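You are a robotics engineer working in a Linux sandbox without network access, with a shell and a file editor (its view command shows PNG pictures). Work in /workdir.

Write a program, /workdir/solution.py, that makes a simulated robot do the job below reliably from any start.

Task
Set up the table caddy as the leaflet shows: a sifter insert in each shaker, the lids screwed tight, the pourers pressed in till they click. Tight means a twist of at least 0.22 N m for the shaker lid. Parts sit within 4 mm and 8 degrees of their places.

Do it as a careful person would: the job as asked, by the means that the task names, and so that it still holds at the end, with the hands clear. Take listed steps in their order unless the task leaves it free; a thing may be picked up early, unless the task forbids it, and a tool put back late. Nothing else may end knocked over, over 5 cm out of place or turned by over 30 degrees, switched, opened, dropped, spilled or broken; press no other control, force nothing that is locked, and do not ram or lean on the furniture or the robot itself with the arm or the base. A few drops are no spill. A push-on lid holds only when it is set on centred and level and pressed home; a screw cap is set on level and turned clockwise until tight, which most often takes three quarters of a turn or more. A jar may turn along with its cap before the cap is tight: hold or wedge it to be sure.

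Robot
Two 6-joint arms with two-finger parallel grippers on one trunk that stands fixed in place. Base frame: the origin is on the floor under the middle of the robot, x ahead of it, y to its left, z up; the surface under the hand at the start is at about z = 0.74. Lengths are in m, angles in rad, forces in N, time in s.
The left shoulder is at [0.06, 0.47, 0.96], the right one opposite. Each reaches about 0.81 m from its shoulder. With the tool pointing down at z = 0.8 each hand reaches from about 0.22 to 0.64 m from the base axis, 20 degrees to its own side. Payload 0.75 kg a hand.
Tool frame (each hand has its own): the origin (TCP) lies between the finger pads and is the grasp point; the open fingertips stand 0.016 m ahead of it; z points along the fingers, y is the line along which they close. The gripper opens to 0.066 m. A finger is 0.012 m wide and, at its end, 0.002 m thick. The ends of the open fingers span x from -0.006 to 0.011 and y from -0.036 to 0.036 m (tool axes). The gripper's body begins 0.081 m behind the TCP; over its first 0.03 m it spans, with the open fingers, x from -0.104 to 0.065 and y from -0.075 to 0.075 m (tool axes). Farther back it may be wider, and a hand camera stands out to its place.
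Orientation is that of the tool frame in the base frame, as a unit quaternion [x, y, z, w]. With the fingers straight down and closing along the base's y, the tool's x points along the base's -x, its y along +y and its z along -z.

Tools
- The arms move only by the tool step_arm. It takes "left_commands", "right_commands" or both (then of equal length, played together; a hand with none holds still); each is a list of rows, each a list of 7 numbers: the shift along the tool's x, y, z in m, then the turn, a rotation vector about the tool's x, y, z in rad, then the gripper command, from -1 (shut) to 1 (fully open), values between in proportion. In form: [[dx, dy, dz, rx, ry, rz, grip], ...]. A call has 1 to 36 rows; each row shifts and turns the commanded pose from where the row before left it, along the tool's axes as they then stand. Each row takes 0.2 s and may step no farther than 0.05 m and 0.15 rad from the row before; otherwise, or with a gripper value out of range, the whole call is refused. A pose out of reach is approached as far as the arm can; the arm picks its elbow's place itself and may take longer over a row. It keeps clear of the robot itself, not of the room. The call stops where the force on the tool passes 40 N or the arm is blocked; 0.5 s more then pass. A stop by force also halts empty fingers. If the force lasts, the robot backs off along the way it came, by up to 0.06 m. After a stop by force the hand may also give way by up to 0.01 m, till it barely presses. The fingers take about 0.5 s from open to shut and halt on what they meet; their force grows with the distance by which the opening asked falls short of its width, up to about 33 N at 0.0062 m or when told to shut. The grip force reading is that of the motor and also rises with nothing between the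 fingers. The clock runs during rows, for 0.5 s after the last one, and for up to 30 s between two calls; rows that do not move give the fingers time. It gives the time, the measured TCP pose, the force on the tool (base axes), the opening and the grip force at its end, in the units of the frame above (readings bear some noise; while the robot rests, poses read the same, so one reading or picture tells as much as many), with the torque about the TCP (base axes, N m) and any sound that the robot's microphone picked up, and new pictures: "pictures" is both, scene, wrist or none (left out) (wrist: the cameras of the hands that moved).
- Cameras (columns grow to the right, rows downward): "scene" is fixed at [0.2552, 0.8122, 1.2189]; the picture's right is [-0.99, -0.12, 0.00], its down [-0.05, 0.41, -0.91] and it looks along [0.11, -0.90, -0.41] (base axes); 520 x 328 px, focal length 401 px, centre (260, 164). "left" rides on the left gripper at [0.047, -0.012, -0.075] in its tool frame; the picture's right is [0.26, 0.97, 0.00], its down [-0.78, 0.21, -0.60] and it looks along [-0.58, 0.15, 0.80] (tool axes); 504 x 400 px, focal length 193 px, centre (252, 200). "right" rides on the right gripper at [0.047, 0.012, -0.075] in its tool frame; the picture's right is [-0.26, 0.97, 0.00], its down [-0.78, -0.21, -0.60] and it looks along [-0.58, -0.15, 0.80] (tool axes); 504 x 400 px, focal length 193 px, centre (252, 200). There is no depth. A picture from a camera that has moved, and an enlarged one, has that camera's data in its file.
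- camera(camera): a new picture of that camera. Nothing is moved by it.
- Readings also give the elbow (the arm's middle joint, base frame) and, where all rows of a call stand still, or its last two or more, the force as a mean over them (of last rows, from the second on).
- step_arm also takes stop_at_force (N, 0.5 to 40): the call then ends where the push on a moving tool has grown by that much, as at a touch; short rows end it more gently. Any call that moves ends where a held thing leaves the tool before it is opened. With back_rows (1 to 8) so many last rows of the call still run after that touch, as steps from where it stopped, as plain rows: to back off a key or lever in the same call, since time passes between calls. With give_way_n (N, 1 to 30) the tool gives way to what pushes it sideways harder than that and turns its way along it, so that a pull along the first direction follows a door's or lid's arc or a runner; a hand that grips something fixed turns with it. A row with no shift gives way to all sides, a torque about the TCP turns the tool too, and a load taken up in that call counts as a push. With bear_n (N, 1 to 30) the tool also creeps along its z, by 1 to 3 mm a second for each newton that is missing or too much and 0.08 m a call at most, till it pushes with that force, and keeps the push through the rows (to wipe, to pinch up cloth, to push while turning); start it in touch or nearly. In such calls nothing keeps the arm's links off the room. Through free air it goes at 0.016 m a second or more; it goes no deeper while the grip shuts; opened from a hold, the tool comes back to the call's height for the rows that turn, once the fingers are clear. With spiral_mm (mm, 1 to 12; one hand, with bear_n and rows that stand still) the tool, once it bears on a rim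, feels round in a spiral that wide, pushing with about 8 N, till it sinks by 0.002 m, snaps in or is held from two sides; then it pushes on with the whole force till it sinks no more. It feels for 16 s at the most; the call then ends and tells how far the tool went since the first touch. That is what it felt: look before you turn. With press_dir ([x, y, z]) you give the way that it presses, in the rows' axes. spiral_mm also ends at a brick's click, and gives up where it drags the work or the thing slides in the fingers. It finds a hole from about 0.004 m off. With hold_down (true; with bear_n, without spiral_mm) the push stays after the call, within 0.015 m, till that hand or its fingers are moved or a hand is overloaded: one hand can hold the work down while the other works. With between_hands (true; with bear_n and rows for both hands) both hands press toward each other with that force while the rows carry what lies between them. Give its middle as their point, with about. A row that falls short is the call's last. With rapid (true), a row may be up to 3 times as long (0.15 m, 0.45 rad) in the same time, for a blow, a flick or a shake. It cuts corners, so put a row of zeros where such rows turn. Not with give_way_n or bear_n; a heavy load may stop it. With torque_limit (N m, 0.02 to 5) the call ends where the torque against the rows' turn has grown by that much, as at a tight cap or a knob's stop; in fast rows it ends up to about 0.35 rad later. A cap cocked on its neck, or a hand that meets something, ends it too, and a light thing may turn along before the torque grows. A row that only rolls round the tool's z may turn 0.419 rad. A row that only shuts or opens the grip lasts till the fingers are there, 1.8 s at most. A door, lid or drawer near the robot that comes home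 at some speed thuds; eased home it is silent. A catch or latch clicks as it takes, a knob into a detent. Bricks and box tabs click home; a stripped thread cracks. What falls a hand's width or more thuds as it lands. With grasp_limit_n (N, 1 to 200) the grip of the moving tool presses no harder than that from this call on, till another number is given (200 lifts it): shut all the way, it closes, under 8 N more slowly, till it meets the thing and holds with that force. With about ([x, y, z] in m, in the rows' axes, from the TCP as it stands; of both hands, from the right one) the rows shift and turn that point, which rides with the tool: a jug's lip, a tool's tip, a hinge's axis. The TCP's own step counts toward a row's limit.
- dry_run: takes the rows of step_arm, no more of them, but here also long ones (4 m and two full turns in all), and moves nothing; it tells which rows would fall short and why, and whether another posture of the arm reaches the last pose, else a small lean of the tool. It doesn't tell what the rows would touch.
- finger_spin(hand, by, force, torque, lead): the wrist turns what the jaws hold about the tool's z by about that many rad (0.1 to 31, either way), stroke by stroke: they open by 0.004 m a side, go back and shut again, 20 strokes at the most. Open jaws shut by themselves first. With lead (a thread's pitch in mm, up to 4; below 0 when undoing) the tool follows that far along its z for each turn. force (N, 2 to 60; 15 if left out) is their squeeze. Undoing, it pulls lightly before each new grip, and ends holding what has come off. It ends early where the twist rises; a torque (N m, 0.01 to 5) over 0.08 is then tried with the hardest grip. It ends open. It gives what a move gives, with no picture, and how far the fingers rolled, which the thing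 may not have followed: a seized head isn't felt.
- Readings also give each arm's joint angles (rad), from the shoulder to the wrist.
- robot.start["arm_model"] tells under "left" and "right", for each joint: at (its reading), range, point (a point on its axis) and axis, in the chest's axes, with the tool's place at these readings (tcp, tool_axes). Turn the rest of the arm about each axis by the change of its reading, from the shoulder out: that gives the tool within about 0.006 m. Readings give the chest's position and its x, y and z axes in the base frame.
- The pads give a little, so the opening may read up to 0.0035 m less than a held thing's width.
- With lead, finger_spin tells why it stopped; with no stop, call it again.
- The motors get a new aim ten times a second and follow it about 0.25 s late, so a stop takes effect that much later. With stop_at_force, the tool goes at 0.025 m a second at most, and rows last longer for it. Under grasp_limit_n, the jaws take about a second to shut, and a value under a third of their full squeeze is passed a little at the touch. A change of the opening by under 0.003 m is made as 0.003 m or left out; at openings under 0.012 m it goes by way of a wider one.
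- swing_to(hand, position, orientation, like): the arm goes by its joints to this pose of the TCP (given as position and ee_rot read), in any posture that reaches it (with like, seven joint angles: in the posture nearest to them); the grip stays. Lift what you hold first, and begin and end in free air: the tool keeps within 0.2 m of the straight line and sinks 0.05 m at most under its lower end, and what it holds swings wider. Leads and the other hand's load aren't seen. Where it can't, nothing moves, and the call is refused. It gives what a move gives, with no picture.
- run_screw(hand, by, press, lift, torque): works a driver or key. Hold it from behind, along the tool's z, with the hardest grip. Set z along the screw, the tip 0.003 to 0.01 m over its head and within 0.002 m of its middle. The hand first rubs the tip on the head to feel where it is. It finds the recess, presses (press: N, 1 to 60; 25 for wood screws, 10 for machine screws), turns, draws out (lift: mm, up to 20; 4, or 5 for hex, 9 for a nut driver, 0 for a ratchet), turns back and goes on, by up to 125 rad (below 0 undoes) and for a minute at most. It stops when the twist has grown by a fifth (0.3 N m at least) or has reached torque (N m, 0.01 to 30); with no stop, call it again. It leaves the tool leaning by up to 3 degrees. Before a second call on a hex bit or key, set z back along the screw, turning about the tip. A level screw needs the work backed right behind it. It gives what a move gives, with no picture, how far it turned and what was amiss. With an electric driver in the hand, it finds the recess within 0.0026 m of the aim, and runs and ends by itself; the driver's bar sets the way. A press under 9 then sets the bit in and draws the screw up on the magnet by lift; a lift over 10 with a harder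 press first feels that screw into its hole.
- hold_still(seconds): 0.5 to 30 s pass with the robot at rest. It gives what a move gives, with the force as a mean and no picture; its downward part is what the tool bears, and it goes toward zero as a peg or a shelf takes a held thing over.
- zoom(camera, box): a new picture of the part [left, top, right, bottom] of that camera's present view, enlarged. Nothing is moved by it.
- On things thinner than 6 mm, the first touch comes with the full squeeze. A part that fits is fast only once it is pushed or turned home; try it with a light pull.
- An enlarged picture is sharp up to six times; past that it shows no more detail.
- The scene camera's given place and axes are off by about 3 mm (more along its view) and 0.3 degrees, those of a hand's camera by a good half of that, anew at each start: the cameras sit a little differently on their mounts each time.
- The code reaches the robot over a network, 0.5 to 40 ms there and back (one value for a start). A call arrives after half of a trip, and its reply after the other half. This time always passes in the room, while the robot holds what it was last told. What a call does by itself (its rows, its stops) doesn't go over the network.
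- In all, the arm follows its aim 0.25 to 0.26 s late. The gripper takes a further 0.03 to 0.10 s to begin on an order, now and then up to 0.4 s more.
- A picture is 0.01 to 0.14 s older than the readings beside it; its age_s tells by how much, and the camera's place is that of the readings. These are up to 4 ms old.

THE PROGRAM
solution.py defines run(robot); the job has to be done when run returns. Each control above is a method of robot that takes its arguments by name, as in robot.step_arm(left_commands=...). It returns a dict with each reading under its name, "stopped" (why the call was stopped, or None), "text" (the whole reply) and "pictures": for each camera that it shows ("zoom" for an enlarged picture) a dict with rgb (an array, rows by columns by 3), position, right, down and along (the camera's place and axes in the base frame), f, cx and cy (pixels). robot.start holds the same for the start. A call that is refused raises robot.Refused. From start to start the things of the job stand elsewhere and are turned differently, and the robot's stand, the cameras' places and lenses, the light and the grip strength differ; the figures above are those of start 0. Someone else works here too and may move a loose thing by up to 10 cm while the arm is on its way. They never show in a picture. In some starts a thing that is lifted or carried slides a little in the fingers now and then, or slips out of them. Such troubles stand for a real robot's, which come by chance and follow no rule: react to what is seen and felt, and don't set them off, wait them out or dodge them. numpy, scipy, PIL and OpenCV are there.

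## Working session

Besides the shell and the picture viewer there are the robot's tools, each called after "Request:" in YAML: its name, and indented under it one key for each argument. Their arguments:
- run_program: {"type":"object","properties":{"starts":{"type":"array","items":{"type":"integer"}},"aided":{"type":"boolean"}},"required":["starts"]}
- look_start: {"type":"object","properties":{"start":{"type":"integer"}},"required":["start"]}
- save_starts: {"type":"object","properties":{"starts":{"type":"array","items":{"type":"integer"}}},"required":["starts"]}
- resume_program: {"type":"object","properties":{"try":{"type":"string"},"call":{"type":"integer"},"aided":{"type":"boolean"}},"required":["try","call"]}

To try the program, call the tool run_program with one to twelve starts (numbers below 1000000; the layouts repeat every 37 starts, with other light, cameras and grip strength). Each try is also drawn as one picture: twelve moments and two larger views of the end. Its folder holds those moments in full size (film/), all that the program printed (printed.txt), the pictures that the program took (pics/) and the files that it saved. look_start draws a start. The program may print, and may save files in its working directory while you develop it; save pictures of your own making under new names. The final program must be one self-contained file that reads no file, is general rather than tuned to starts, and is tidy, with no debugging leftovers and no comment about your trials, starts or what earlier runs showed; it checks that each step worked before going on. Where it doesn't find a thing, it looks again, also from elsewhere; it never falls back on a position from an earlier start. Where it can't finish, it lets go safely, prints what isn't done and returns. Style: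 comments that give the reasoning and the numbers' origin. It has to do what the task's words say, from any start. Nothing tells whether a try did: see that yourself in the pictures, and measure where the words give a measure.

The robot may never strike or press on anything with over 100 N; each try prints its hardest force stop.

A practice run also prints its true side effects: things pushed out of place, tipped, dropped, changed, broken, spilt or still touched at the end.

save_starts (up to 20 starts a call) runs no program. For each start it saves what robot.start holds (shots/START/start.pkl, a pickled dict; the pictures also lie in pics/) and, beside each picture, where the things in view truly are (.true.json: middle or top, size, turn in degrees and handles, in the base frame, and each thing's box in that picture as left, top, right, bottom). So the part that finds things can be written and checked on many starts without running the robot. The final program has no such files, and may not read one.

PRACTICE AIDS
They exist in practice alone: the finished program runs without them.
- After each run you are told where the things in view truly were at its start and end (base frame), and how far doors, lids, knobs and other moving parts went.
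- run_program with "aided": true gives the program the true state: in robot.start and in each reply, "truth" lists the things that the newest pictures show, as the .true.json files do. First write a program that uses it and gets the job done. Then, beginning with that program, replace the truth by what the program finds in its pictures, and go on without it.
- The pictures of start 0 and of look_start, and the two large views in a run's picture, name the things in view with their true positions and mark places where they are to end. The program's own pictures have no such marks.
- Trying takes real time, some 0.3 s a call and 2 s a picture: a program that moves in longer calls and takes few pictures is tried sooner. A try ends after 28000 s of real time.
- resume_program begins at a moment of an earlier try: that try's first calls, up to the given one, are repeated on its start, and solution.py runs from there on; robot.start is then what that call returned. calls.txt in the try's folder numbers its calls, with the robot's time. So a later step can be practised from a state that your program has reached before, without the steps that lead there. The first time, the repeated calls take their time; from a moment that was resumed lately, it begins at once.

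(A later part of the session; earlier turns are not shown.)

```bash
cd /workdir; cat src/70_job.py
```

```text
# ---------------------------------------------------------------- the job
# Where each hand looks from: x, y counted outward, z, then its yaw, lean and the lean's heading.
# All of them are 0.1 m or more above the tallest part, and show each spot from several sides.
SURVEY = [(0.46, 0.30, 1.03, -1.4, 0, 0), (0.44, 0.12, 0.99, -0.7, 0.2, 0.8), (0.33, 0.16, 1.05, 0, 0, 0),
          (0.27, 0.28, 1.0, 0, 0.5, 0), (0.33, 0.45, 1.0, -1.0, 0.5, -1.0), (0.45, 0.46, 1.0, -1.7, 0.4, -1.7),
          (0.55, 0.46, 1.0, -0.9, 0.5, -0.9), (0.52, 0.48, 1.02, 0, 0.3, 0), (0.56, 0.29, 1.0, 0, 0.45, 0),
          (0.48, 0.13, 1.0, 0, 0.4, 0), (0.52, 0.22, 1.0, 0.9, 0.45, 0.9), (0.36, 0.12, 1.0, 1.0, 0.5, 1.0),
          (0.33, 0.05, 0.98, 0.4, 0.4, 0.3), (0.42, 0.10, 0.99, 1.3, 0.25, 1.5), (0.47, 0.08, 0.98, 2.5, 0.45, 0.5),
          (0.63, 0.31, 1.0, 2.8, 0.3, 0.2)]
PARKING = (0.25, 0.48, 1.08)
# N m. Brisk strokes end at SNUG; a slow push then has to reach the 0.22 asked for, with a margin.
SNUG, TIGHT = 0.2, 0.26
THREAD_PITCH, THREAD_LENGTH = 0.003, 0.006  # a lid takes two turns
TAPS = np.array([0, 1, -1, 2, -2, 0.5, -0.5, 3, -3]) * 0.0012  # the slot is 1.5 mm wider than the card
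# Where a part is tried that does not go in. A picture is least sure along its line of sight, x here.
RETRIES = np.array([(0, 0, 0), (1, 0, 0), (-1, 0, 0), (0, 1, 0), (0, -1, 0)]) * 0.003
POURER_PLAY = 0.004  # a loose pourer stands this far above its place


class Mishap(Exception):
    """Something was not as planned. What has been learnt is in the world, to plan anew from."""


class Job:
    def __init__(self, robot):
        self.arms = [Arm(robot, name) for name in ("left", "right")]
        self.world, self.surveys, self.looked_again = None, 0, False
        self.lost = self.trouble = None  # a part to search for, and what last went wrong

    # -------- moving through free air

    def move(self, arm, goal):
        arm.fix_aim()
        way = [(goal, 1.0)]
        if self.world:
            body = hand_points(max(arm.opening, arm.gap))
            if arm.load:
                body = np.vstack([body, apply(inv(arm.hold), arm.load.kind.body)])
            way = route(arm, self.world.heights(arm.load), arm.goal, goal, body)
        note("way", len(way), [s for _, s in way])  #D
        for T, speed in way:
            arm.travel(T, speed)

    def park(self, arm):
        T = side_pose(arm, *PARKING)
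        if norm(between(arm.goal, T)) > 0.05:
            self.move(arm, T)

    def go(self, arm, goal):
        self.park(next(other for other in self.arms if other is not arm))
        self.move(arm, goal)

    # -------- finding things

    def wide_look(self, arm, T):
        """The whole picture, and its upper quarters enlarged: the fingers fill the lower ones."""
        arm.opening = FULL_GAP
        self.go(arm, T)
        arm.rest()
        return [arm.look(), arm.look((0, 0, 0.5, 0.5)), arm.look((0.5, 0, 1, 0.5))]

    def survey(self):
        """The board lies to the right of the robot's middle, so the outer poses are shifted that way.
        Each new survey turns the hands a little, to see what the last one could not."""
        turn, views = (0, -0.35, 0.35)[self.surveys % 3], []
        self.surveys += 1
        for arm, (x, y, z, yaw, *lean) in itertools.product(self.arms, SURVEY):
            T = side_pose(arm, x, y + 0.03 * arm.side * (y > 0.2), z, yaw + turn, *lean)
            if not turn or np.isfinite(strain(arm, T)):
                views += self.wide_look(arm, T)
        return views

    def look_round(self, target, radius, **wishes):
        """Three close views of a place."""
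        views = []
        for arm, T in viewpoints(self.arms, self.world.heights(), target, 3, 0.17 + 0.5 * radius, **wishes):
            arm.opening = FULL_GAP
            self.go(arm, T)
            arm.rest()
            views.append(arm.look_at(target, radius))
        if not views:
            raise Mishap("no hand gets to see the place")
        return views

    def get_to_know(self):
        for arm in self.arms:
            arm.errors = np.zeros_like(arm.errors)
        views = self.survey()
        found = calibrate(views[::3], self.arms)
        if found is None:
            raise Mishap("the caddy is not to be seen")
        for view in views:
            view.T = view.true_pose()
        world = World(found[1], found[0])
        world.tray, world.leaflet = find_tray(views[::3], world), find_leaflet(views[::3], world)
        if world.tray is None:
            raise Mishap("the tray is not to be seen")
        self.world = world
        self.complete(views)

    def look_closer(self, sightings):
        """Looks at places from three sides, while their parts are lacking. Returns the views."""
        views = []
        for match, kind, middle in sightings:
            if kind in self.world.lacking:
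                note("faint", kind.name, match, middle)  #D
                closer = self.look_round(middle, 0.08)
                find_parts(closer, self.world, middle, 0.035)
                views += closer
        return views

    def complete(self, views):
        """Finds the parts that are lacking in a survey."""
        world = self.world
        known, world.doubts = list(world.parts), []
        views = views + self.look_closer(find_parts(views, world)[:6])
        find_parts(views, world, share=0.8)  # the likeliest place will do now; the hand looks before it grips
        world.holders += [(p.kind, p.pose) for p in world.of(*HOLDERS)
                          if p not in known and p.pose[2, 2] > 0.99 and past_edge(world.tray, TRAY_SIZE, p.middle) < 0]
        note("found", len(world.parts), [k.name for k in world.lacking])  #D

    def search(self, part):
        """For a part that does not show where it was. It may be there after all; else it is
        first sought nearby, as it may have fallen, or have been moved by 0.1 m."""
        world, kind = self.world, part.kind
        world.parts.remove(part)
        known, middle = list(world.parts), np.r_[part.middle[:2], BOARD_Z + 0.02]
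        world.doubts = [level(ring(0.14) + middle[:2], BOARD_Z + kind.height)]
        views = [view for arm, T in viewpoints(self.arms, world.heights(), middle + UP * kind.height, 4)
                 for view in self.wide_look(arm, T)]
        world.doubts = []
        match, T = locate_part(world, part, nearest_views(views, part.middle))
        note("still", kind.name, match)  #D
        if match > 0.9 * kind.sure and not part.trusted:
            part.pose, part.trusted = T, True
            world.parts.append(part)
            return
        # Some places show in one view only, so that even a good match may lie at the wrong depth.
        self.look_closer([f for f in find_parts(views, world, middle, 0.16, np.inf) if f[1] is kind][:3])
        if kind in world.lacking:
            self.complete(self.survey())
        for found in world.of(kind):
            if found not in known:
                note("REFOUND", found.kind.name, found.middle, found.middle - part.middle, found.pose[2, 2])  #D
                if norm(found.middle - part.middle) < 0.01:
                    found.trusted, found.failed = True, part.failed

    # -------- close looks

    def close_look(self, arm, part):
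        arm.rest()
        return [arm.look_at(part.middle, part.kind.radius + 0.012)]

    def close_looks(self, arm, part):
        """The card stands edge-on to the hand that grips it, so it is also seen from either side."""
        here, views = arm.goal, []
        if part.kind is CARD:
            poses = here @ pose([[0, 0.08, 0], [0, -0.08, 0]])
            for T in poses[np.isfinite(effort(arm, self.world.heights(), poses, arm.opening))]:
                self.move(arm, T)
                views += self.close_look(arm, part)
            self.move(arm, here)
        return views + self.close_look(arm, part)

    def confirm(self, part, views, far=0.0075):
        """Measures a part anew from close by."""
        before = part.pose
        if part.kind is POURER and before[2, 2] > 0.99:  # it may point another way altogether
            turn = spout_turn(self.world, part, views, 2)[1]
            part.pose = before @ pose(R=rot_z(turn * (abs(turn) > 0.3)))
        match, T = locate_part(self.world, part, views, 0.0025 if part.seat else far)
        note("confirm", part.kind.name, match, between(part.pose, T) * DEG)  #D
        if match > 0.6 * part.kind.sure:
            self.world.holders = [(kind, T if H is before else H) for kind, H in self.world.holders]
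            part.pose = T
        elif not part.trusted:
            self.lost = part
            raise Mishap(f"the {part.kind.name} has moved")

    def check_hold(self, arm):
        """Measures how the part lies in the fingers. Returns whether it has slid or pivoted."""
        part, before = arm.load, arm.hold
        arm.rest()
        if arm.gap < NO_GAP:
            raise Mishap(f"the {part.kind.name} has slipped out")
        view = arm.look_at(apply(arm.load_pose, part.kind.middle), part.kind.radius + 0.012)
        match, hold = locate_held(arm, view)
        note("held", match, between(inv(arm.hold), inv(hold)) * DEG, arm.gap)  #D
        if match > 0.7 * part.kind.sure:
            arm.hold = hold
        part.pose = arm.load_pose
        change = between(before, arm.hold)
        return norm(change[:3]) > 0.005 or norm(change[3:]) > 0.12

    def sight(self, arm, T):
        """Measures the caddy anew. Returns a pose that rides on it, as it lies for this arm."""
        world, local = self.world, inv(self.world.caddy) @ T
        arm.rest()
        views = [arm.look()]
        match, caddy = locate_caddy(world, views, T[:3, 3])
        note("caddy", match, between(T, caddy @ local) * DEG)  #D
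        if match < 0.4:
            match, caddy = max((match + 0.1, caddy), find_caddy(world, views, T[:3, 3]), key=lambda f: f[0])
            note("caddy wide", match, between(T, caddy @ local) * DEG)  #D
        if match < 0.35:
            return T
        world.move_caddy(caddy)
        if norm((caddy @ local - T)[:3, 3]) > 0.02:
            raise Mishap("the caddy has moved")
        return caddy @ local

    def inspect(self, arm, part, doubtful=False):
        """Checks that a part sits in its place, to the task's 4 mm and 8 degrees. One picture may be
        off by as much, so a doubt is settled from three more sides. Returns its pose if it sits badly."""
        seen = copy.copy(part)
        seen.pose = self.sight(arm, part.pose)
        match, error = seating_error(self.world, seen, self.close_looks(arm, part))
        note("SEATED", part.kind.name, part.seat.name, match, error * DEG)  #D
        if doubtful or match < 0.8 * part.kind.sure or norm(error[:3]) > 0.005 or norm(error[3:]) > 0.12:
            match, error = seating_error(self.world, part, self.look_round(part.middle, part.kind.radius + 0.02))
            note("AGAIN", match, error * DEG)  #D
            if match < 0.5 * part.kind.sure:
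                self.lost = part
                raise Mishap(f"the {part.kind.name} is not in its place")
            if norm(error[:3]) > 0.004 or norm(error[3:]) > 0.14:
                return nudged(pose(part.middle), error) @ pose(-part.middle) @ part.pose
        return None

    # -------- taking and putting

    def reach(self, arm, T, width):
        """The last stretch to a grasp, slowly; then the fingers shut. Returns the miss, in tool axes."""
        arm.engaged, arm.width = True, width
        arm.line(backed(T, 0.012), step=0.008)
        arm.trim()
        for _ in range(2):
            arm.line(T, step=0.005)
            miss = between(np.eye(4), inv(T) @ arm.pose)
            note("at", miss * DEG)  #D
            if norm(miss[:3]) < 0.0045:
                break
            arm.trim()
            arm.line(backed(T, 0.012), step=0.008)
        else:
            raise Mishap("the hand does not get to its grasp")
        arm.grip(0)
        arm.rest()
        note("grip", arm.gap, width, between(T, arm.pose) * DEG)  #D
        return miss

    def lift(self, arm):
        arm.line(shifted(arm.goal, UP * LIFT), step=0.007)
        arm.engaged = False

    def let_go(self, arm):
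        """The hand first stops pushing, so that it does not spring against the part as it opens."""
        arm.load = None
        arm.line(arm.pose)
        arm.grip(max(opening_for(arm.width), arm.opening))
        self.draw_back(arm)

    def draw_back(self, arm):
        T, arm.engaged = arm.goal, False
        arm.line(backed(T, 0.015), step=0.008)
        arm.line(backed(T, STAND_OFF), step=0.02)

    def aim_at(self, leg, views, far):
        """The tool's pose for a grasp, by close looks at the part."""
        part = leg.part
        self.confirm(part, views, far)
        T, heights = part.pose @ leg.taking, self.world.heights(part, *(part.seat.under if part.seat else []))
        room = effort(leg.arm, heights, T[None], leg.arm.opening, (0, 0.02, 0.045))
        if not np.isfinite(room) or norm(between(leg.arm.goal, T)[3:]) > 0.4:
            part.failed.append(T)
            raise Mishap(f"the {part.kind.name} needs another grasp")
        return T

    def fetch(self, leg):
        arm, part = leg.arm, leg.part
        arm.opening = leg.opening
        self.go(arm, backed(part.pose @ leg.taking, STAND_OFF))
        views = self.close_looks(arm, part)
        arm.line(backed(self.aim_at(leg, views, 0.0075), 0.03), step=0.015)
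        arm.engaged, arm.width = True, leg.width
        arm.trim()
        T = self.aim_at(leg, views + self.close_look(arm, part), 0.0025)
        part.failed.append(T)  # until it is known to have worked
        miss = self.reach(arm, T, leg.width)
        if not grips(part.kind, leg.width, arm.gap):
            if arm.gap < NO_GAP or len(part.failed) > 1:
                self.lost = part
            raise Mishap(f"the fingers missed the {part.kind.name}")
        # The pads centre the part and square it; the rest of the hand's miss stays in the hold.
        arm.load, arm.hold, arm.taken_at = part, leg.hold @ nudged(np.eye(4), miss * [1, 0, 1, 0, 1, 0]), T
        part.seat, part.done, part.finished, part.trusted = None, False, False, False
        part.turned, part.strokes, part.failed = 0.0, 0, []
        self.lift(arm)

    def set_down(self, arm, goal, anyhow=False):
        part = arm.load
        pocket = self.world.on_caddy(goal) and goal[2, 3] < CADDY_Z - 0.01
        sunk = pocket or part.kind in HOLDERS
        self.go(arm, shifted(goal, UP * (0.025 + 0.02 * sunk)) @ arm.hold)
        arm.trim()
        if not anyhow and self.check_hold(arm) and not self.has_room(arm, [goal]):
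            raise Mishap(f"the {part.kind.name} has slid in the fingers")
        if self.world.on_caddy(goal):
            goal = self.sight(arm, goal)
        arm.engaged = True
        arm.line(shifted(goal, UP * (0.008 + 0.018 * sunk)) @ arm.hold, step=0.008)
        arm.trim()
        try:
< truncated lines 313-321 >
... its lowest point
            low = min(apply(part.pose, part.kind.hull), key=lambda p: p[2])
            part.pose = pose(low, rot(unit(np.cross(goal[:3, 2], UP)) * np.arccos(goal[2, 2]))) @ pose(-low) @ part.pose
        self.let_go(arm)
        self.confirm(part, self.close_looks(arm, part))

    def has_room(self, arm, poses, *without):
        heights = self.world.heights(arm.load, *without)
        return np.isfinite(effort(arm, heights, np.array(poses) @ arm.hold, opening_for(arm.width))).all()

    def set_aside(self, arm):
        """Frees a hand: with the part upright, or else tilted as it is held, or else back where it was."""
        part = arm.load
        heights = self.world.heights(part)
        held = arm.load_pose[:3, :3]
        for stance in (None, [R @ held for R in turned(2 * np.pi, 12)]):
            poses = put_downs(self.world, heights, part.kind, stance)
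            if stance is None:
                count = round(2 * np.pi / part.kind.period) if part.kind.period else 12
                poses = np.vstack([poses @ pose(R=R) for R in turned(2 * np.pi, count)])
            cost = effort(arm, heights, poses @ arm.hold, opening_for(arm.width), (0, 0.03, STAND_OFF))
            cost += 5 * norm(poses[:, :3, 3] - part.middle) + shunned(poses @ arm.hold, part.failed)
            if np.isfinite(cost).any():
                return self.set_down(arm, poses[cost.argmin()])
        self.set_down(arm, arm.taken_at @ inv(arm.hold), True)

    def ease_in(self, arm, seat, mouth):
        """Returns the mouth as it was felt if the part has gone in, else None."""
        inside, dip, past, upright = EASING[seat.kind][2:]
        way, deep = np.sign(inside), seat.depth - POURER_PLAY * (seat.kind is POURER)

        def at(share, slide, rise, aside=0.0):
            return shifted(tipped(seat, arm, share, slide, rise, mouth), mouth[:3, 1] * aside) @ arm.hold

        def offset():
            return (arm.load_pose - mouth)[:3, 3]

        def dips(*poses):
            arm.line(*poses, step=0.004)
            note(" dip", between(arm.goal, arm.pose) * DEG, offset() @ mouth[:3, 1] * 1e3)  #D
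            return arm.pose[2, 3] - arm.goal[2, 3] < 0.003

        arm.engaged = True
        arm.line(at(1, -inside, 0.006), step=0.006)
        arm.trim()
        if seat.kind is CARD:  # its slot is too narrow to be sure of, so the corner taps for it
            miss = 0.0
            for aside in TAPS:
                free, felt = dips(at(1, -inside, -dip / 2, aside - miss)), offset() @ mouth[:3, 1]
                if free and dips(at(1, -inside, -dip, aside - miss)):
                    break
                arm.line(at(1, -inside, 0.005, aside - miss), step=0.006)
                miss += (felt - aside) / 2
            else:
                return None
            mouth = shifted(mouth, mouth[:3, 1] * (offset() @ mouth[:3, 1]))
        else:
            dips(at(1, -inside, -dip))
        arm.line(at(1, way * past, -dip), step=0.002)
        arm.line(at(0, way * past * 0.6, -upright), step=0.003)
        note(" up", offset() * 1e3)  #D
        # The wall has shown where the mouth is; the part goes down with a little play from it.
        mouth = shifted(mouth, offset() * [1, 1, 0] - low_side(seat, arm) * way * past * 0.35)
        for depth in sorted({min(deep, 0.011), deep}):  # a part that is caught is not forced
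            T = shifted(mouth, -UP * depth)
            arm.line(T @ arm.hold, step=0.004)
            note(" in", offset() * 1e3, arm.reply[arm.name + "_ft_force"])  #D
            if -offset()[2] < depth - 0.0035 and seat.kind is not CARD:  # a turn to and fro frees it
                arm.line(*(T @ pose(R=rot_z(a)) @ arm.hold for a in (0.06, -0.06, 0)), step=0.004)
                note(" wiggle", offset() * 1e3)  #D
            if -offset()[2] < depth * 0.75 - 0.003:
                return None
        return mouth

    def click_home(self, arm, T):
        """A pourer snaps in at about 14 N. Returns whether it has."""
        for force in (4, 10, 16, 22, 28):
            clicked = arm.clicks
            try:
                arm.press(T, force)
            except Stopped:
                break
            note(" press", force, between(T, arm.pose) * DEG, arm.reply.get("heard"))  #D
            if clicked:
                break
        return arm.clicks > 0

    def put_in(self, arm, seat, goal):
        part, turn = arm.load, inv(seat.pose) @ goal
        for attempt, retry in enumerate(RETRIES):
            hover = tipped(seat, arm, rise=0.022, mouth=seat.mouth @ turn) @ arm.hold
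            if attempt:
                self.lift(arm)
                arm.line(hover, step=0.008)
            else:
                self.go(arm, hover)
            arm.trim()
            if self.check_hold(arm) and not self.has_room(arm, [seat.pose @ turn, tipped(seat, arm) @ turn], *seat.under):
                raise Mishap(f"the {part.kind.name} has slid in the fingers")
            arm.clicks = 0
            mouth = self.sight(arm, seat.mouth @ turn)
            ahead = heading((mouth - arm.pose @ arm.mount)[:2, 3])
            mouth = self.ease_in(arm, seat, shifted(mouth, rot_z(ahead) @ (retry * ([2.5, 0, 0] if part.kind is CARD else 1))))
            if mouth is not None:
                break
        else:
            seat.failed.append(seat.pose @ turn @ arm.hold)
            raise Mishap(f"the {part.kind.name} does not go in")
        # A pourer that only waits here is still turned wrongly, and stays loose.
        part.done = part.kind is not POURER or bool(
            turn[0, 0] > 0.99 and self.click_home(arm, shifted(mouth, -UP * seat.depth) @ arm.hold))
        part.pose, part.seat = shifted(seat.pose @ turn, UP * POURER_PLAY * (not part.done)), seat
        self.let_go(arm)
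        astray = None if part.kind is POURER else self.inspect(arm, part)
        if astray is not None:
            part.pose, part.done = astray, False
            raise Mishap(f"the {part.kind.name} sits badly")

    def tighten(self, lid):
        """Stroke by stroke; the square pocket keeps the shaker from turning along."""
        arm, holds = twist_plan(self.world, self.arms, lid)
        if arm is None:
            raise Mishap("no hand can turn the lid")
        stroke, push = np.arange(1, 2 * len(holds) - 1) * np.pi / 24, np.arange(1, 13) * np.pi / 96
        note("twist", arm.name, stroke[-1], holds[0, 2, 2])  #D

        def sunk(more):
            return min(THREAD_PITCH * (lid.turned + more) / (2 * np.pi), THREAD_LENGTH)

        def at(angle, more=0.0):
            return pose(top[:3, 3] - UP * sunk(more), rot_z(-angle) @ top[:3, :3]) @ holds[0]

        arm.opening = LID_OPENING
        self.go(arm, backed(lid.pose @ holds[0], STAND_OFF))
        top = shifted(self.sight(arm, lid.pose), UP * sunk(0))
        arm.engaged, arm.width = True, GRASPS[LID].width[0]
        arm.line(backed(at(0), 0.02), step=0.015)
        arm.trim()
        arm.line(at(0), step=0.006)
        snug, snugs = False, 0
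        while True:
            arm.trim()
            arm.grip(0)
            if not grips(LID, arm.width, arm.gap):
                raise Mishap("the fingers missed the lid")
            held = arm.pose
            stopped = arm.twist([at(a, a) for a in (push if snug else stroke)], TIGHT if snug else SNUG)
            angle = wrap(heading(at(0)[:, 1]) - heading(arm.pose[:, 1]) - 1) + 1
            drift = norm(((arm.pose - held) @ inv(holds[0]))[:2, 3])
            lid.pose = shifted(lid.pose, UP * (sunk(0) - sunk(angle)))
            lid.turned += angle
            note(" stroke", angle, lid.turned, snug, stopped, arm.gap, drift * 1e3, between(at(angle), arm.pose) * DEG, arm.reply[arm.name + "_torque"][2])  #D
            if drift > 0.012:
                raise Mishap("the lid drags the hand aside")
            arm.grip(LID_OPENING)
            # Weak fingers may slip before the slow push is felt; brisk strokes overshoot, and so do as well.
            snugs += stopped
            if (snug and stopped) or snugs > 3 or lid.turned > 7 * np.pi:
                break
            snug = stopped
            arm.line(*[at(a) for a in np.linspace(angle, 0, int(abs(angle) / 0.125) + 2)])
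        self.draw_back(arm)
        note("TIGHT", lid.turned, snugs)  #D
        lid.pose, lid.finished = shifted(lid.pose, UP * (sunk(0) - THREAD_LENGTH)), True
        doubtful = not 3 * np.pi < lid.turned < 6 * np.pi
        astray = self.inspect(arm, lid, doubtful)
        if doubtful and astray is not None:
            lid.pose, lid.done, lid.finished = astray, False, False
            raise Mishap("the lid has not taken the thread")

    def point(self, pourer):
        """A pourer rolls by some degrees on its way in, and can still be turned once it has clicked.
        Its spout is measured best from the front or from above."""
        world, place = self.world, pourer.seat.pose
        match, turn = spout_turn(world, pourer, self.look_round(pourer.middle, 0.045, front=pourer.pose[:3, 0]))
        if match < 0.6 * POURER.sure and not pourer.trusted:
            self.lost = pourer
            raise Mishap("the pourer is not in its place")
        pourer.pose = pourer.pose @ pose(R=rot_z(turn))
        miss = wrap(heading(place[:, 0]) - heading(pourer.pose[:, 0]))
        angle = np.clip(miss, -0.6, 0.6)
        arm, run = spout_plan(world, self.arms, pourer, angle)
        note("POINT", pourer.seat.name, match, np.degrees(miss), arm and arm.name)  #D
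        # Of the task's 8 degrees, 3 are aimed for; 6 do where it is hard to turn.
        pourer.finished = abs(miss) < (0.105 if arm is None or pourer.strokes > 1 else 0.052)
        if pourer.finished:
            return
        if arm is None:
            raise Mishap("no hand can turn the pourer")
        pourer.strokes += 1
        arm.opening = opening_for(GRASPS[POURER].width[0])
        self.go(arm, backed(run[0], STAND_OFF))
        run = self.sight(arm, run[0]) @ inv(run[0]) @ run
        self.reach(arm, run[0], GRASPS[POURER].width[0])
        if not grips(POURER, arm.width, arm.gap):
            raise Mishap("the fingers missed the pourer")
        arm.line(*run[1:], step=0.004)
        pourer.pose = pourer.pose @ pose(R=rot_z(angle))
        self.let_go(arm)

    def slide_caddy(self):
        plan = slide_plan(self.world, self.arms)
        if plan is None:
            return
        shift, arm, T, width = plan
        note("SLIDE", arm.name, shift, T[:3, 3])  #D
        arm.opening = opening_for(width)
        self.go(arm, backed(T, STAND_OFF))
        T = self.sight(arm, T)
        self.reach(arm, T, width)
        if not grips(None, width, arm.gap):
            raise Mishap("the fingers missed the caddy's wall")
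        hold = inv(self.world.caddy) @ arm.pose
        goal = arm.pose[:3, 3] + shift
        for _ in range(3):  # the soft arm lags behind its aim
            miss = (goal - arm.pose[:3, 3]) * [1, 1, 0]
            if norm(miss) > 0.003:
                arm.line(shifted(arm.goal, miss), step=0.004)
                self.world.move_caddy(arm.pose @ inv(hold))
                note(" slid", (goal - arm.pose[:3, 3]) * 1e3, arm.reply[arm.name + "_ft_force"])  #D
        self.let_go(arm)
        self.sight(arm, self.world.caddy)

    # -------- the whole

    def recover(self):
        """Frees the hands, and finds what has been lost."""
        for arm in self.arms:
            if arm.load:
                arm.grip(0)
                arm.load.pose = arm.load_pose
                # A bottle that slips while it is lifted stands again, and the fingers close on its neck.
                if arm.gap < NO_GAP or (arm.engaged and not grips(arm.load.kind, arm.width, arm.gap)):
                    self.lost, arm.load = arm.load, None
            if arm.engaged:
                arm.engaged = False
                if arm.load:
                    self.lift(arm)
                else:
                    self.let_go(arm)
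            if arm.load:
                self.set_aside(arm)
        if self.lost:
            part, self.lost = self.lost, None
            self.search(part)

    def advance(self, seats):
        """One move towards finishing these seats. Returns whether there was one."""
        world = self.world
        loose = [s.occupant for s in seats if s.filled and not s.finished]
        if loose:
            (self.tighten if loose[0].kind is LID else self.point)(loose[0])
            return True
        empty = [s for s in seats if not s.filled and (s.below is None or s.below.filled)]
        leg = Planner(world, self.arms).next_leg([(p, s) for s in empty for p in world.of(s.kind) if not p.done])
        if leg is None:
            if empty and not self.looked_again:  # a part may be lacking, or things may stand otherwise than known
                views, self.looked_again = self.survey(), True
                world.parts = [p for p in world.parts if world.on_caddy(p.pose) or p.kind not in [s.kind for s in empty]]
                self.complete(views)
                return True
            return False
        note("LEG", leg.part.kind.name, leg.arm.name, leg.cost, leg.width, apply(leg.hold, UP * PAD)[2], np.arctan2(-leg.hold[2, 0], -leg.hold[2, 2]), leg.part.middle, leg.seat and leg.seat.name, leg.goal[:3, 3])  #D
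        self.fetch(leg)
        if leg.seat:
            self.put_in(leg.arm, leg.seat, leg.goal)
        else:
            self.set_down(leg.arm, leg.goal)
        return True

    def persist(self, times, action, *args):
        """Repeats an action while it has more to do or goes wrong, so many times at most."""
        for _ in range(times):
            try:
                self.recover()
                checkpoint(self)  #D
                if not action(*args):
                    return
            except Exception as trouble:  # a mishap, a stop, or a fit that breaks down on a poor picture
                note("TROUBLE", str(trouble))  #D
                isinstance(trouble, (Mishap, Stopped)) or (note("EXC", traceback.format_exc()), print("EXC", repr(trouble)))  #D
                self.trouble = str(trouble)

    def work(self):
        if self.world is None:
            self.persist(3, self.get_to_know)
        for seats in self.world.steps if self.world else []:
            self.looked_again = False
            if seats[0].kind in (SHAKERS[0], POT) and not all(s.filled for s in seats):
                self.persist(2, self.slide_caddy)
            self.persist(6 * len(seats) + 8, self.advance, seats)
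        for arm in self.arms:
            self.persist(3, self.park, arm)
        if self.world is None:
            print(f"Nothing is done: {self.trouble}.")
            return
        left = [s.name if s.below is None else f"{s.kind.name} of the {s.name}"
                for seats in self.world.steps for s in seats if not s.finished]
        print("Not done: " + ", ".join(left) + "." if left else "The caddy is set up.")


def run(robot):
    Job(robot).work()
```

```bash
cd /workdir; sed -n 305,328p src/70_job.py; cat src/25_arm.py; cat src/61_watching.py
```

```text
        if not anyhow and self.check_hold(arm) and not self.has_room(arm, [goal]):
            raise Mishap(f"the {part.kind.name} has slid in the fingers")
        if self.world.on_caddy(goal):
            goal = self.sight(arm, goal)
        arm.engaged = True
        arm.line(shifted(goal, UP * (0.008 + 0.018 * sunk)) @ arm.hold, step=0.008)
        arm.trim()
        try:
            arm.line(shifted(goal, -UP * 0.002) @ arm.hold, step=0.004)
        except Stopped:
            pass  # it has landed early
        note("down", between(goal, arm.load_pose) * DEG)  #D
        if pocket and not anyhow and (arm.load_pose - goal)[2, 3] > 0.008:
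            part.failed.append(goal @ arm.hold)
            raise Mishap(f"the {part.kind.name} has landed on a pocket's rim")
        part.pose = shifted(goal, (arm.load_pose - goal)[:3, 3] * [1, 1, 0])
        if 0.75 < goal[2, 2] < 0.9 and not anyhow:  # it rocks back about its lowest point
            low = min(apply(part.pose, part.kind.hull), key=lambda p: p[2])
            part.pose = pose(low, rot(unit(np.cross(goal[:3, 2], UP)) * np.arccos(goal[2, 2]))) @ pose(-low) @ part.pose
        self.let_go(arm)
        self.confirm(part, self.close_looks(arm, part))

    def has_room(self, arm, poses, *without):
        heights = self.world.heights(arm.load, *without)
# ---------------------------------------------------------------- moving an arm
FULL_GAP, NO_GAP = 0.066, 0.0004  # shut on the card, the gap reads 0.001
STIFFNESS = np.array([120, 280, 250, 45, 110, 20.0])  # N m per rad, from pressing on the table


def usual_lead(q, way):
    """How far a soft joint rests short of its aim: from gravity, and from friction in the way that
    it last moved. Both grow with the links' lever arms (rad, found by stepping each joint to and fro)."""
    fore = np.sin(q[1] + q[2])
    hand = fore * np.cos(q[4]) + np.cos(q[1] + q[2]) * np.sin(q[4]) * np.cos(q[3])
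    elbow = fore + hand / 2
    shoulder = np.sin(q[1] + DOG_LEG) + elbow
    return (way * [0.002, 0.0087 * shoulder, 0.0083, 0.0033, 0.0043, 0.0016]
            - [0, 0.004 + 0.0087 * shoulder, 0.0073 * elbow, 0, 0.005 * hand, 0])


class Stopped(Exception):
    """A move ended early: it met something, or the held thing left the fingers."""


class Arm(Kinematics):
    """Moves one arm to true poses. It keeps track of the commanded pose, `aim`."""

    def __init__(self, robot, name):
        super().__init__(name, robot.start)
        self.robot = robot
        self.reply = robot.start
        self.aim = self.read_pose(self.reply)
        self.target = self.joints  # where the joints are meant to be
        self.way = np.zeros(6, int)  # the way that each joint last moved
        self.learnt = np.zeros((3, 6))  # for each way, what this arm needs beyond the usual lead
        self.opening = FULL_GAP
        self.engaged = False  # whether the fingers, or their load, are down among things
        self.clicks = 0
        self.taken_at = None  # the tool's pose at its last grasp
        self.load, self.hold, self.width = None, None, 0.0  # the held part, the tool in its frame, its width

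    @property
    def joints(self):
        return self.inverse(self.read_pose(self.reply))

    @property
    def pose(self):
        return self.true_pose(self.joints)

    @property
    def gap(self):
        return self.reply[self.name + "_finger_gap"]

    @property
    def goal(self):
        """Where the tool is meant to be."""
        return self.true_pose(self.target)

    @property
    def lead(self):
        """The joints' aim less their target."""
        return usual_lead(self.target, self.way) + self.learnt[self.way, range(6)]

    @property
    def load_pose(self):
        return self.pose @ inv(self.hold)

    def true_pose(self, q):
        return self.forward(q + self.offsets(q))

    def joints_for(self, T):
        q = self.inverse(T)
        if not np.isfinite(q).all():
            raise Stopped("out of reach")
        return q - self.offsets(q - self.errors[:6])

    def rows_to(self, T):
        """Rows from the aim to T, split to keep within 0.05 m and 0.15 rad each."""
        start, twist = self.aim, between(self.aim, T)
        count = int(max(norm(twist[:3]) / 0.049, norm(twist[3:]) / 0.149)) + 1
        rows = []
        for k in range(1, count + 1):
            goal = nudged(start, twist * k / count)
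            step = inv(self.aim) @ goal
            rows.append([*step[:3, 3].tolist(), *rotvec(step[:3, :3]).tolist(),
                         2 * float(self.opening) / FULL_GAP - 1])
            self.aim = goal
        return rows

    def send(self, rows, **options):
        for k in range(0, len(rows), 36):
            try:
                self.reply = self.robot.step_arm(**{self.name + "_commands": rows[k:k + 36]},
                                                 pictures="none", **options)
                why = self.reply["stopped"] or ("out of reach" in self.reply["text"] and "out of reach")
                self.clicks += "snap" in str(self.reply.get("heard"))
            except self.robot.Refused as refusal:
                why = str(refusal)
            if why:
                self.take_over()
                raise Stopped(why)

    def take_over(self):
        """After a stop or one of the robot's own skills, it goes on from where the tool is."""
        self.target = self.joints
        self.aim = self.forward(self.target + self.lead)

    def follow(self, path, **options):
        """Goes through these joint places, leading each joint by its friction."""
        rows = []
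        for q in path:
            self.way = np.where(abs(q - self.target) > 0.0007, np.sign(q - self.target), self.way).astype(int)
            self.target = q
            rows += self.rows_to(self.forward(q + self.lead))
        self.send(rows, **options)

    def line_path(self, start, T, step):
        twist = between(start, T)
        count = int(max(norm(twist[:3]) / step, norm(twist[3:]) / min(0.13, 8 * step))) + 1
        return [self.joints_for(nudged(start, twist * k / count)) for k in range(1, count + 1)]

    def line(self, *poses, step=0.03, **options):
        """Straight lines through these true poses, `step` m in each 0.2 s."""
        path = []
        for start, T in zip((self.goal,) + poses, poses):
            path += self.line_path(start, T, step)
        self.follow(path, **options)

    def trim(self):
        """After a move in free air: what each joint still misses goes into its lead."""
        if norm(self.goal[:3, 3] - self.pose[:3, 3]) > 0.008:  # more than friction explains
            note("ADRIFT", between(self.goal, self.pose) * DEG, (self.target - self.joints) * 1e3)  #D
            return self.fix_aim()
        miss = np.clip(self.target - self.joints, -0.008, 0.008)
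        self.learnt += 0.15 * miss
        self.learnt[self.way, range(6)] += 0.3 * miss
        self.learnt = self.learnt.clip(-0.012, 0.012)

    def press(self, T, force):
        """Aims past a pose by as much as the joints give under a downward force, so that the
        tool pushes straight and does not drift sideways."""
        q = self.target = self.joints_for(T)
        sink = (self.forward(q)[2, 3] - self.forward(q + 1e-4 * np.eye(6))[:, 2, 3]) / 1e-4
        self.send(self.rows_to(self.forward(q + self.lead + sink * force / STIFFNESS)))

    def twist(self, poses, torque):
        """Turns through these poses, one in each 0.2 s. Returns whether this torque ended it."""
        try:
            self.follow([self.joints_for(T) for T in poses], torque_limit=torque)
        except Stopped as why:
            if "torque" not in str(why):
                raise
            return True
        return False

    def grip(self, opening):
        self.opening = float(np.clip(opening, 0, FULL_GAP))
        self.send(self.rows_to(self.aim))

    def fix_aim(self):
        """Rows count on from the robot's own aim, which a stop or a row that falls short shifts unseen.
        Its joint move, here to where the tool should already be, makes that aim known again."""
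        self.way = 0 * self.way
        aim = self.forward(self.target + self.lead)
        try:
            self.reply = self.robot.swing_to(hand=self.name, position=aim[:3, 3].tolist(),
                                             orientation=Rotation.from_matrix(aim[:3, :3]).as_quat().tolist(),
                                             like=list(self.reply[self.name + "_joint angles"]))
        except self.robot.Refused:
            return
        self.aim = aim

    def travel(self, T, speed=1.0):
        """Along a straight line in joint space; at full speed the tool makes 0.2 m a second."""
        start, goal = self.target, self.joints_for(T)
        probe = self.forward(np.linspace(start, goal, 9))
        twists = np.array([between(a, b) for a, b in zip(probe, probe[1:])])
        count = int(8 * max(norm(twists[:, :3]).max() / 0.04, norm(twists[:, 3:]).max() / 0.135) / speed) + 1
        self.follow(np.linspace(start, goal, count + 1)[1:])

    def rest(self):
        """Lets the arm come to rest, since a picture is up to 0.14 s older than its readings."""
        self.reply = self.robot.hold_still(seconds=0.5)

    def look(self, box=None):
        """A picture of this hand's camera, or of a box in it (as shares of its size), enlarged."""
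        if box is None:
            return View(self.robot.camera(camera=self.name)["pictures"][self.name], self, self.reply)
        box = np.round(np.tile(self.frame, 2) * box).astype(int).tolist()
        return View(self.robot.zoom(camera=self.name, box=box)["pictures"]["zoom"], self, self.reply)

    def look_at(self, point, radius):
        """A picture enlarged to a ball round a point."""
        x, y, z = apply(inv(self.pose @ self.mount @ self.remount()), point)
        z = max(z, 0.02)
        half = np.clip(self.focal * radius * norm([x, y, z]) / z ** 2 / self.frame[1], 1 / 12, 1 / 2)
        middle = np.clip(self.focal * np.array([x, y]) / z / self.frame + 0.5, half, 1 - half)
        return self.look(np.r_[middle - half, middle + half])
# ---------------------------------------------------------------- close looks at known things

def without_nearer(view, parts, middle=None):
    """A copy of a view less the parts that stand nearer than a place, or less all of them."""
    view = view.copy()
    limit = np.inf if middle is None else norm(middle - view.eye) - 1e-4
    hide([view], [s for p in parts if norm(p.middle - view.eye) < limit for s in p.solids])
    return view


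def evidence(members, moves, straddle):
    """Shape.evidence for each move, summed over the members (shape, pose, view)."""
    return np.hstack([sum(np.array(shape.evidence(view, np.float32(some @ T), straddle)) for shape, T, view in members)
                      for some in np.array_split(moves, len(moves) // 600 + 1)])


def agreement(members, moves, straddle):
    """From 0 to 1 for each move: how well the members show after it."""
    good, seen = evidence(members, moves, straddle)
    return good / (seen + 0.02)


def locate(members, middle, search, sigma):
    """Tries a grid of shifts and turns as wide as `search`, then fits. Returns the match and the move."""
    twists = grid(*(span(far, step) for far, step in zip(search, [0.0025] * 3 + [0.05] * 3)))
    moves = pose(middle + twists[:, :3], Rotation.from_rotvec(twists[:, 3:]).as_matrix()) @ pose(-middle)
    scores = agreement(members, moves, 0.003) / (1 + 0.025 * norm(twists / sigma) ** 2)
    move = fit_edges(members, middle, sigma, x=twists[scores.argmax()])
    return agreement(members, move[None], 0.002)[0], move


def locate_part(world, part, views, far=0.0075):
    """A part that rests on something, within `far` of where it is thought to be. Returns the match and its pose."""
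    if not views:
        return 0.0, part.pose
    views = [without_nearer(v, world.parts, part.middle) for v in views]
    turns, tilt = bool(part.kind.period) or part.pose[2, 2] < 0.99, tilt_play(part.kind, part.pose)
    match, move = locate([(part.shape, part.pose, v) for v in views], part.middle,
                         [far, far, 0, *tilt * (part.kind is CARD), 0.15 * turns],
                         [0.004, 0.004, 0.0005 if part.kind is CARD else 0.001, *tilt, 0.08 if turns else FIXED])
    return match, move @ part.pose


def locate_held(arm, view):
    """The pads fix a part across the fingers, but it may slide and pivot between them. That is rare,
    and edges behind it can mislead, so the farther it would have gone, the better it has to match.
    Returns the match and the tool's pose in the part's frame."""
    kind, T = arm.load.kind, inv(arm.hold)
    shape = HELD.get(kind, kind.shape)
    if kind is POURER:  # its rubber gives
        shape = shape.squeezed(T[1, :3], min(arm.gap / arm.width, 0.97))
    pads = pose(UP * PAD, rot_y(np.arctan2(T[0, 2], T[2, 2])))  # with z along the part
    view, T = view.copy(), inv(pads) @ T
    view.T = inv(arm.pose @ pads) @ view.T
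    # Only a bottle is heavy enough to swing far; held by its round neck, it may also spin.
    pivot, spin = (0.9, np.pi / 4 * (arm.width < 0.04)) if kind in BOTTLES else (0.15, 0)
    twists = grid(span(0.01, 0.002), [0], np.arange(-10, 7) * 0.002, [0], span(pivot, 0.05), span(spin, 0.16))
    if kind is CARD:  # seen edge-on, a millimetre across it would pass for a centimetre along it
        twists = np.zeros((1, 6))
    moves = pose(twists[:, :3], rot_y(twists[:, 4]) @ rot_z(twists[:, 5]))
    unusual = np.log1p(norm(twists / [0.0025, 1, 0.0025, 1, 0.05, 0.08]) ** 2)
    good, seen = evidence([(shape, T, view)], moves, 0.002)
    match = good / (np.maximum(seen, seen[unusual.argmin()]) + 0.02)  # showing less is no merit
    usual = match[unusual < 1.4].max()
    plain = match > (max(0.52, 1.6 * usual) if kind in BOTTLES else max(0.45, 2 * usual))
    k = np.where(plain | (unusual < 2.5), match - 0.05 * unusual, -1).argmax()
    slid = unusual[k] > 1.4
    T = moves[k] @ T if slid else T
    T = fit_edges([(shape, T, view)], np.zeros(3),
                  [0.0015, 0.001, 0.0015, 0.012, 0.04 if slid else 0.015, 0.05 if kind is POURER or spin * slid else 0.012]) @ T
    return agreement([(shape, T, view)], np.eye(4)[None], 0.002)[0], inv(pads @ T)


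def locate_caddy(world, views, middle):
    """The caddy with all that sits in it. Returns the match and its pose as these views have it;
    its height and tilt take up what error the arm still has in this posture."""
    members = [(CADDY, world.caddy, without_nearer(v, world.parts)) for v in views]
    members += [(p.shape, p.pose, without_nearer(v, world.parts, p.middle)) for v in views for p in world.parts if p.done]
    match, move = locate(members, middle, [0.005, 0.005, 0, 0, 0, 0.05], [0.004, 0.004, 0.0012, 0.006, 0.006, 0.03])
    return match, move @ world.caddy


def find_caddy(world, views, middle):
    """For a caddy that may have slid by 0.1 m and turned. Returns the match and its pose.
    A shift by one pocket looks much alike, so the best few places are compared with its parts in it."""
    last = world.caddy
    tries = grid(span(0.11, 0.005), span(0.11, 0.005), span(0.4, 0.05))
    poses = pose(last[:3, 3] + tries * [1, 1, 0], rot_z(tries[:, 2] + heading(last[:, 0])))
    scores, found = CADDY.match(views, poses, 0.005), []
    for _ in range(3):
        k = scores.argmax()
        model = copy.copy(world)
        model.parts = [copy.copy(p) for p in world.parts]
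        model.move_caddy(poses[k])
        found.append(locate_caddy(model, views, middle))
        scores[norm(tries - tries[k]) < 0.06] = 0
    return max(found, key=lambda f: f[0])


def seating_error(world, part, views):
    """The match of a part in its seat, and the twist from where it belongs to where it is."""
    members = [(part.shape, part.pose, without_nearer(v, world.parts, part.middle)) for v in views]
    match, move = locate(members, part.middle, [0, 0, 0.005, 0, 0, 0], [0.002, 0.002, 0.004, 0.08, 0.08, 0.08 if part.kind.period else FIXED])
    return match, between(pose(part.middle), move @ pose(part.middle))


def spout_turn(world, pourer, views, margin=1.0):
    """The match of a standing pourer, and how far it is turned from where it is thought to be.
    A millimetre at its tip makes 7 degrees, and two views differ by as much in place; so the collar
    is placed in each view by itself, before they all vote on the spout. A wide turn has to show
    better than a small one by this factor."""
    def placed(view):
        shifts = grid(span(0.006, 0.001), span(0.006, 0.001)) @ view.T[:3, :2].T
        scores = agreement([(COLLAR, pourer.pose, view)], pose(shifts), 0.001) / (1 + 0.025 * norm(shifts / 0.004) ** 2)
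        return COLLAR.fit([view], shifted(pourer.pose, shifts[scores.argmax()]), [0.002] * 3 + [FIXED] * 3, (0.001, 0.001))

    views, turns = [without_nearer(v, world.parts, pourer.middle) for v in views], span(np.pi, 0.03)
    poses = [placed(v) @ pose(R=rot_z(turns)) for v in views]
    good, seen = sum(np.array(SPOUT.evidence(v, np.float32(T), 0.0007)) for v, T in zip(views, poses))
    k = (good / (seen + 0.02) * np.where(abs(turns) < 0.15, margin, 1)).argmax()
    fits = [POURER.seated.fit([v], T[k], [0.001] * 3 + [FIXED, FIXED, 0.1], (0.001, 0.001)) for v, T in zip(views, poses)]
    match, more = np.median([(agreement([(POURER.seated, fit, v)], np.eye(4)[None], 0.002)[0], between(T[k], fit)[5])
                             for v, T, fit in zip(views, poses, fits)], 0)
    note("votes", np.degrees(turns[k]), np.degrees([turns[k] + between(T[k], f)[5] for T, f in zip(poses, fits)]), (good / (seen + 0.02))[k])  #D
    return match, turns[k] + more
```

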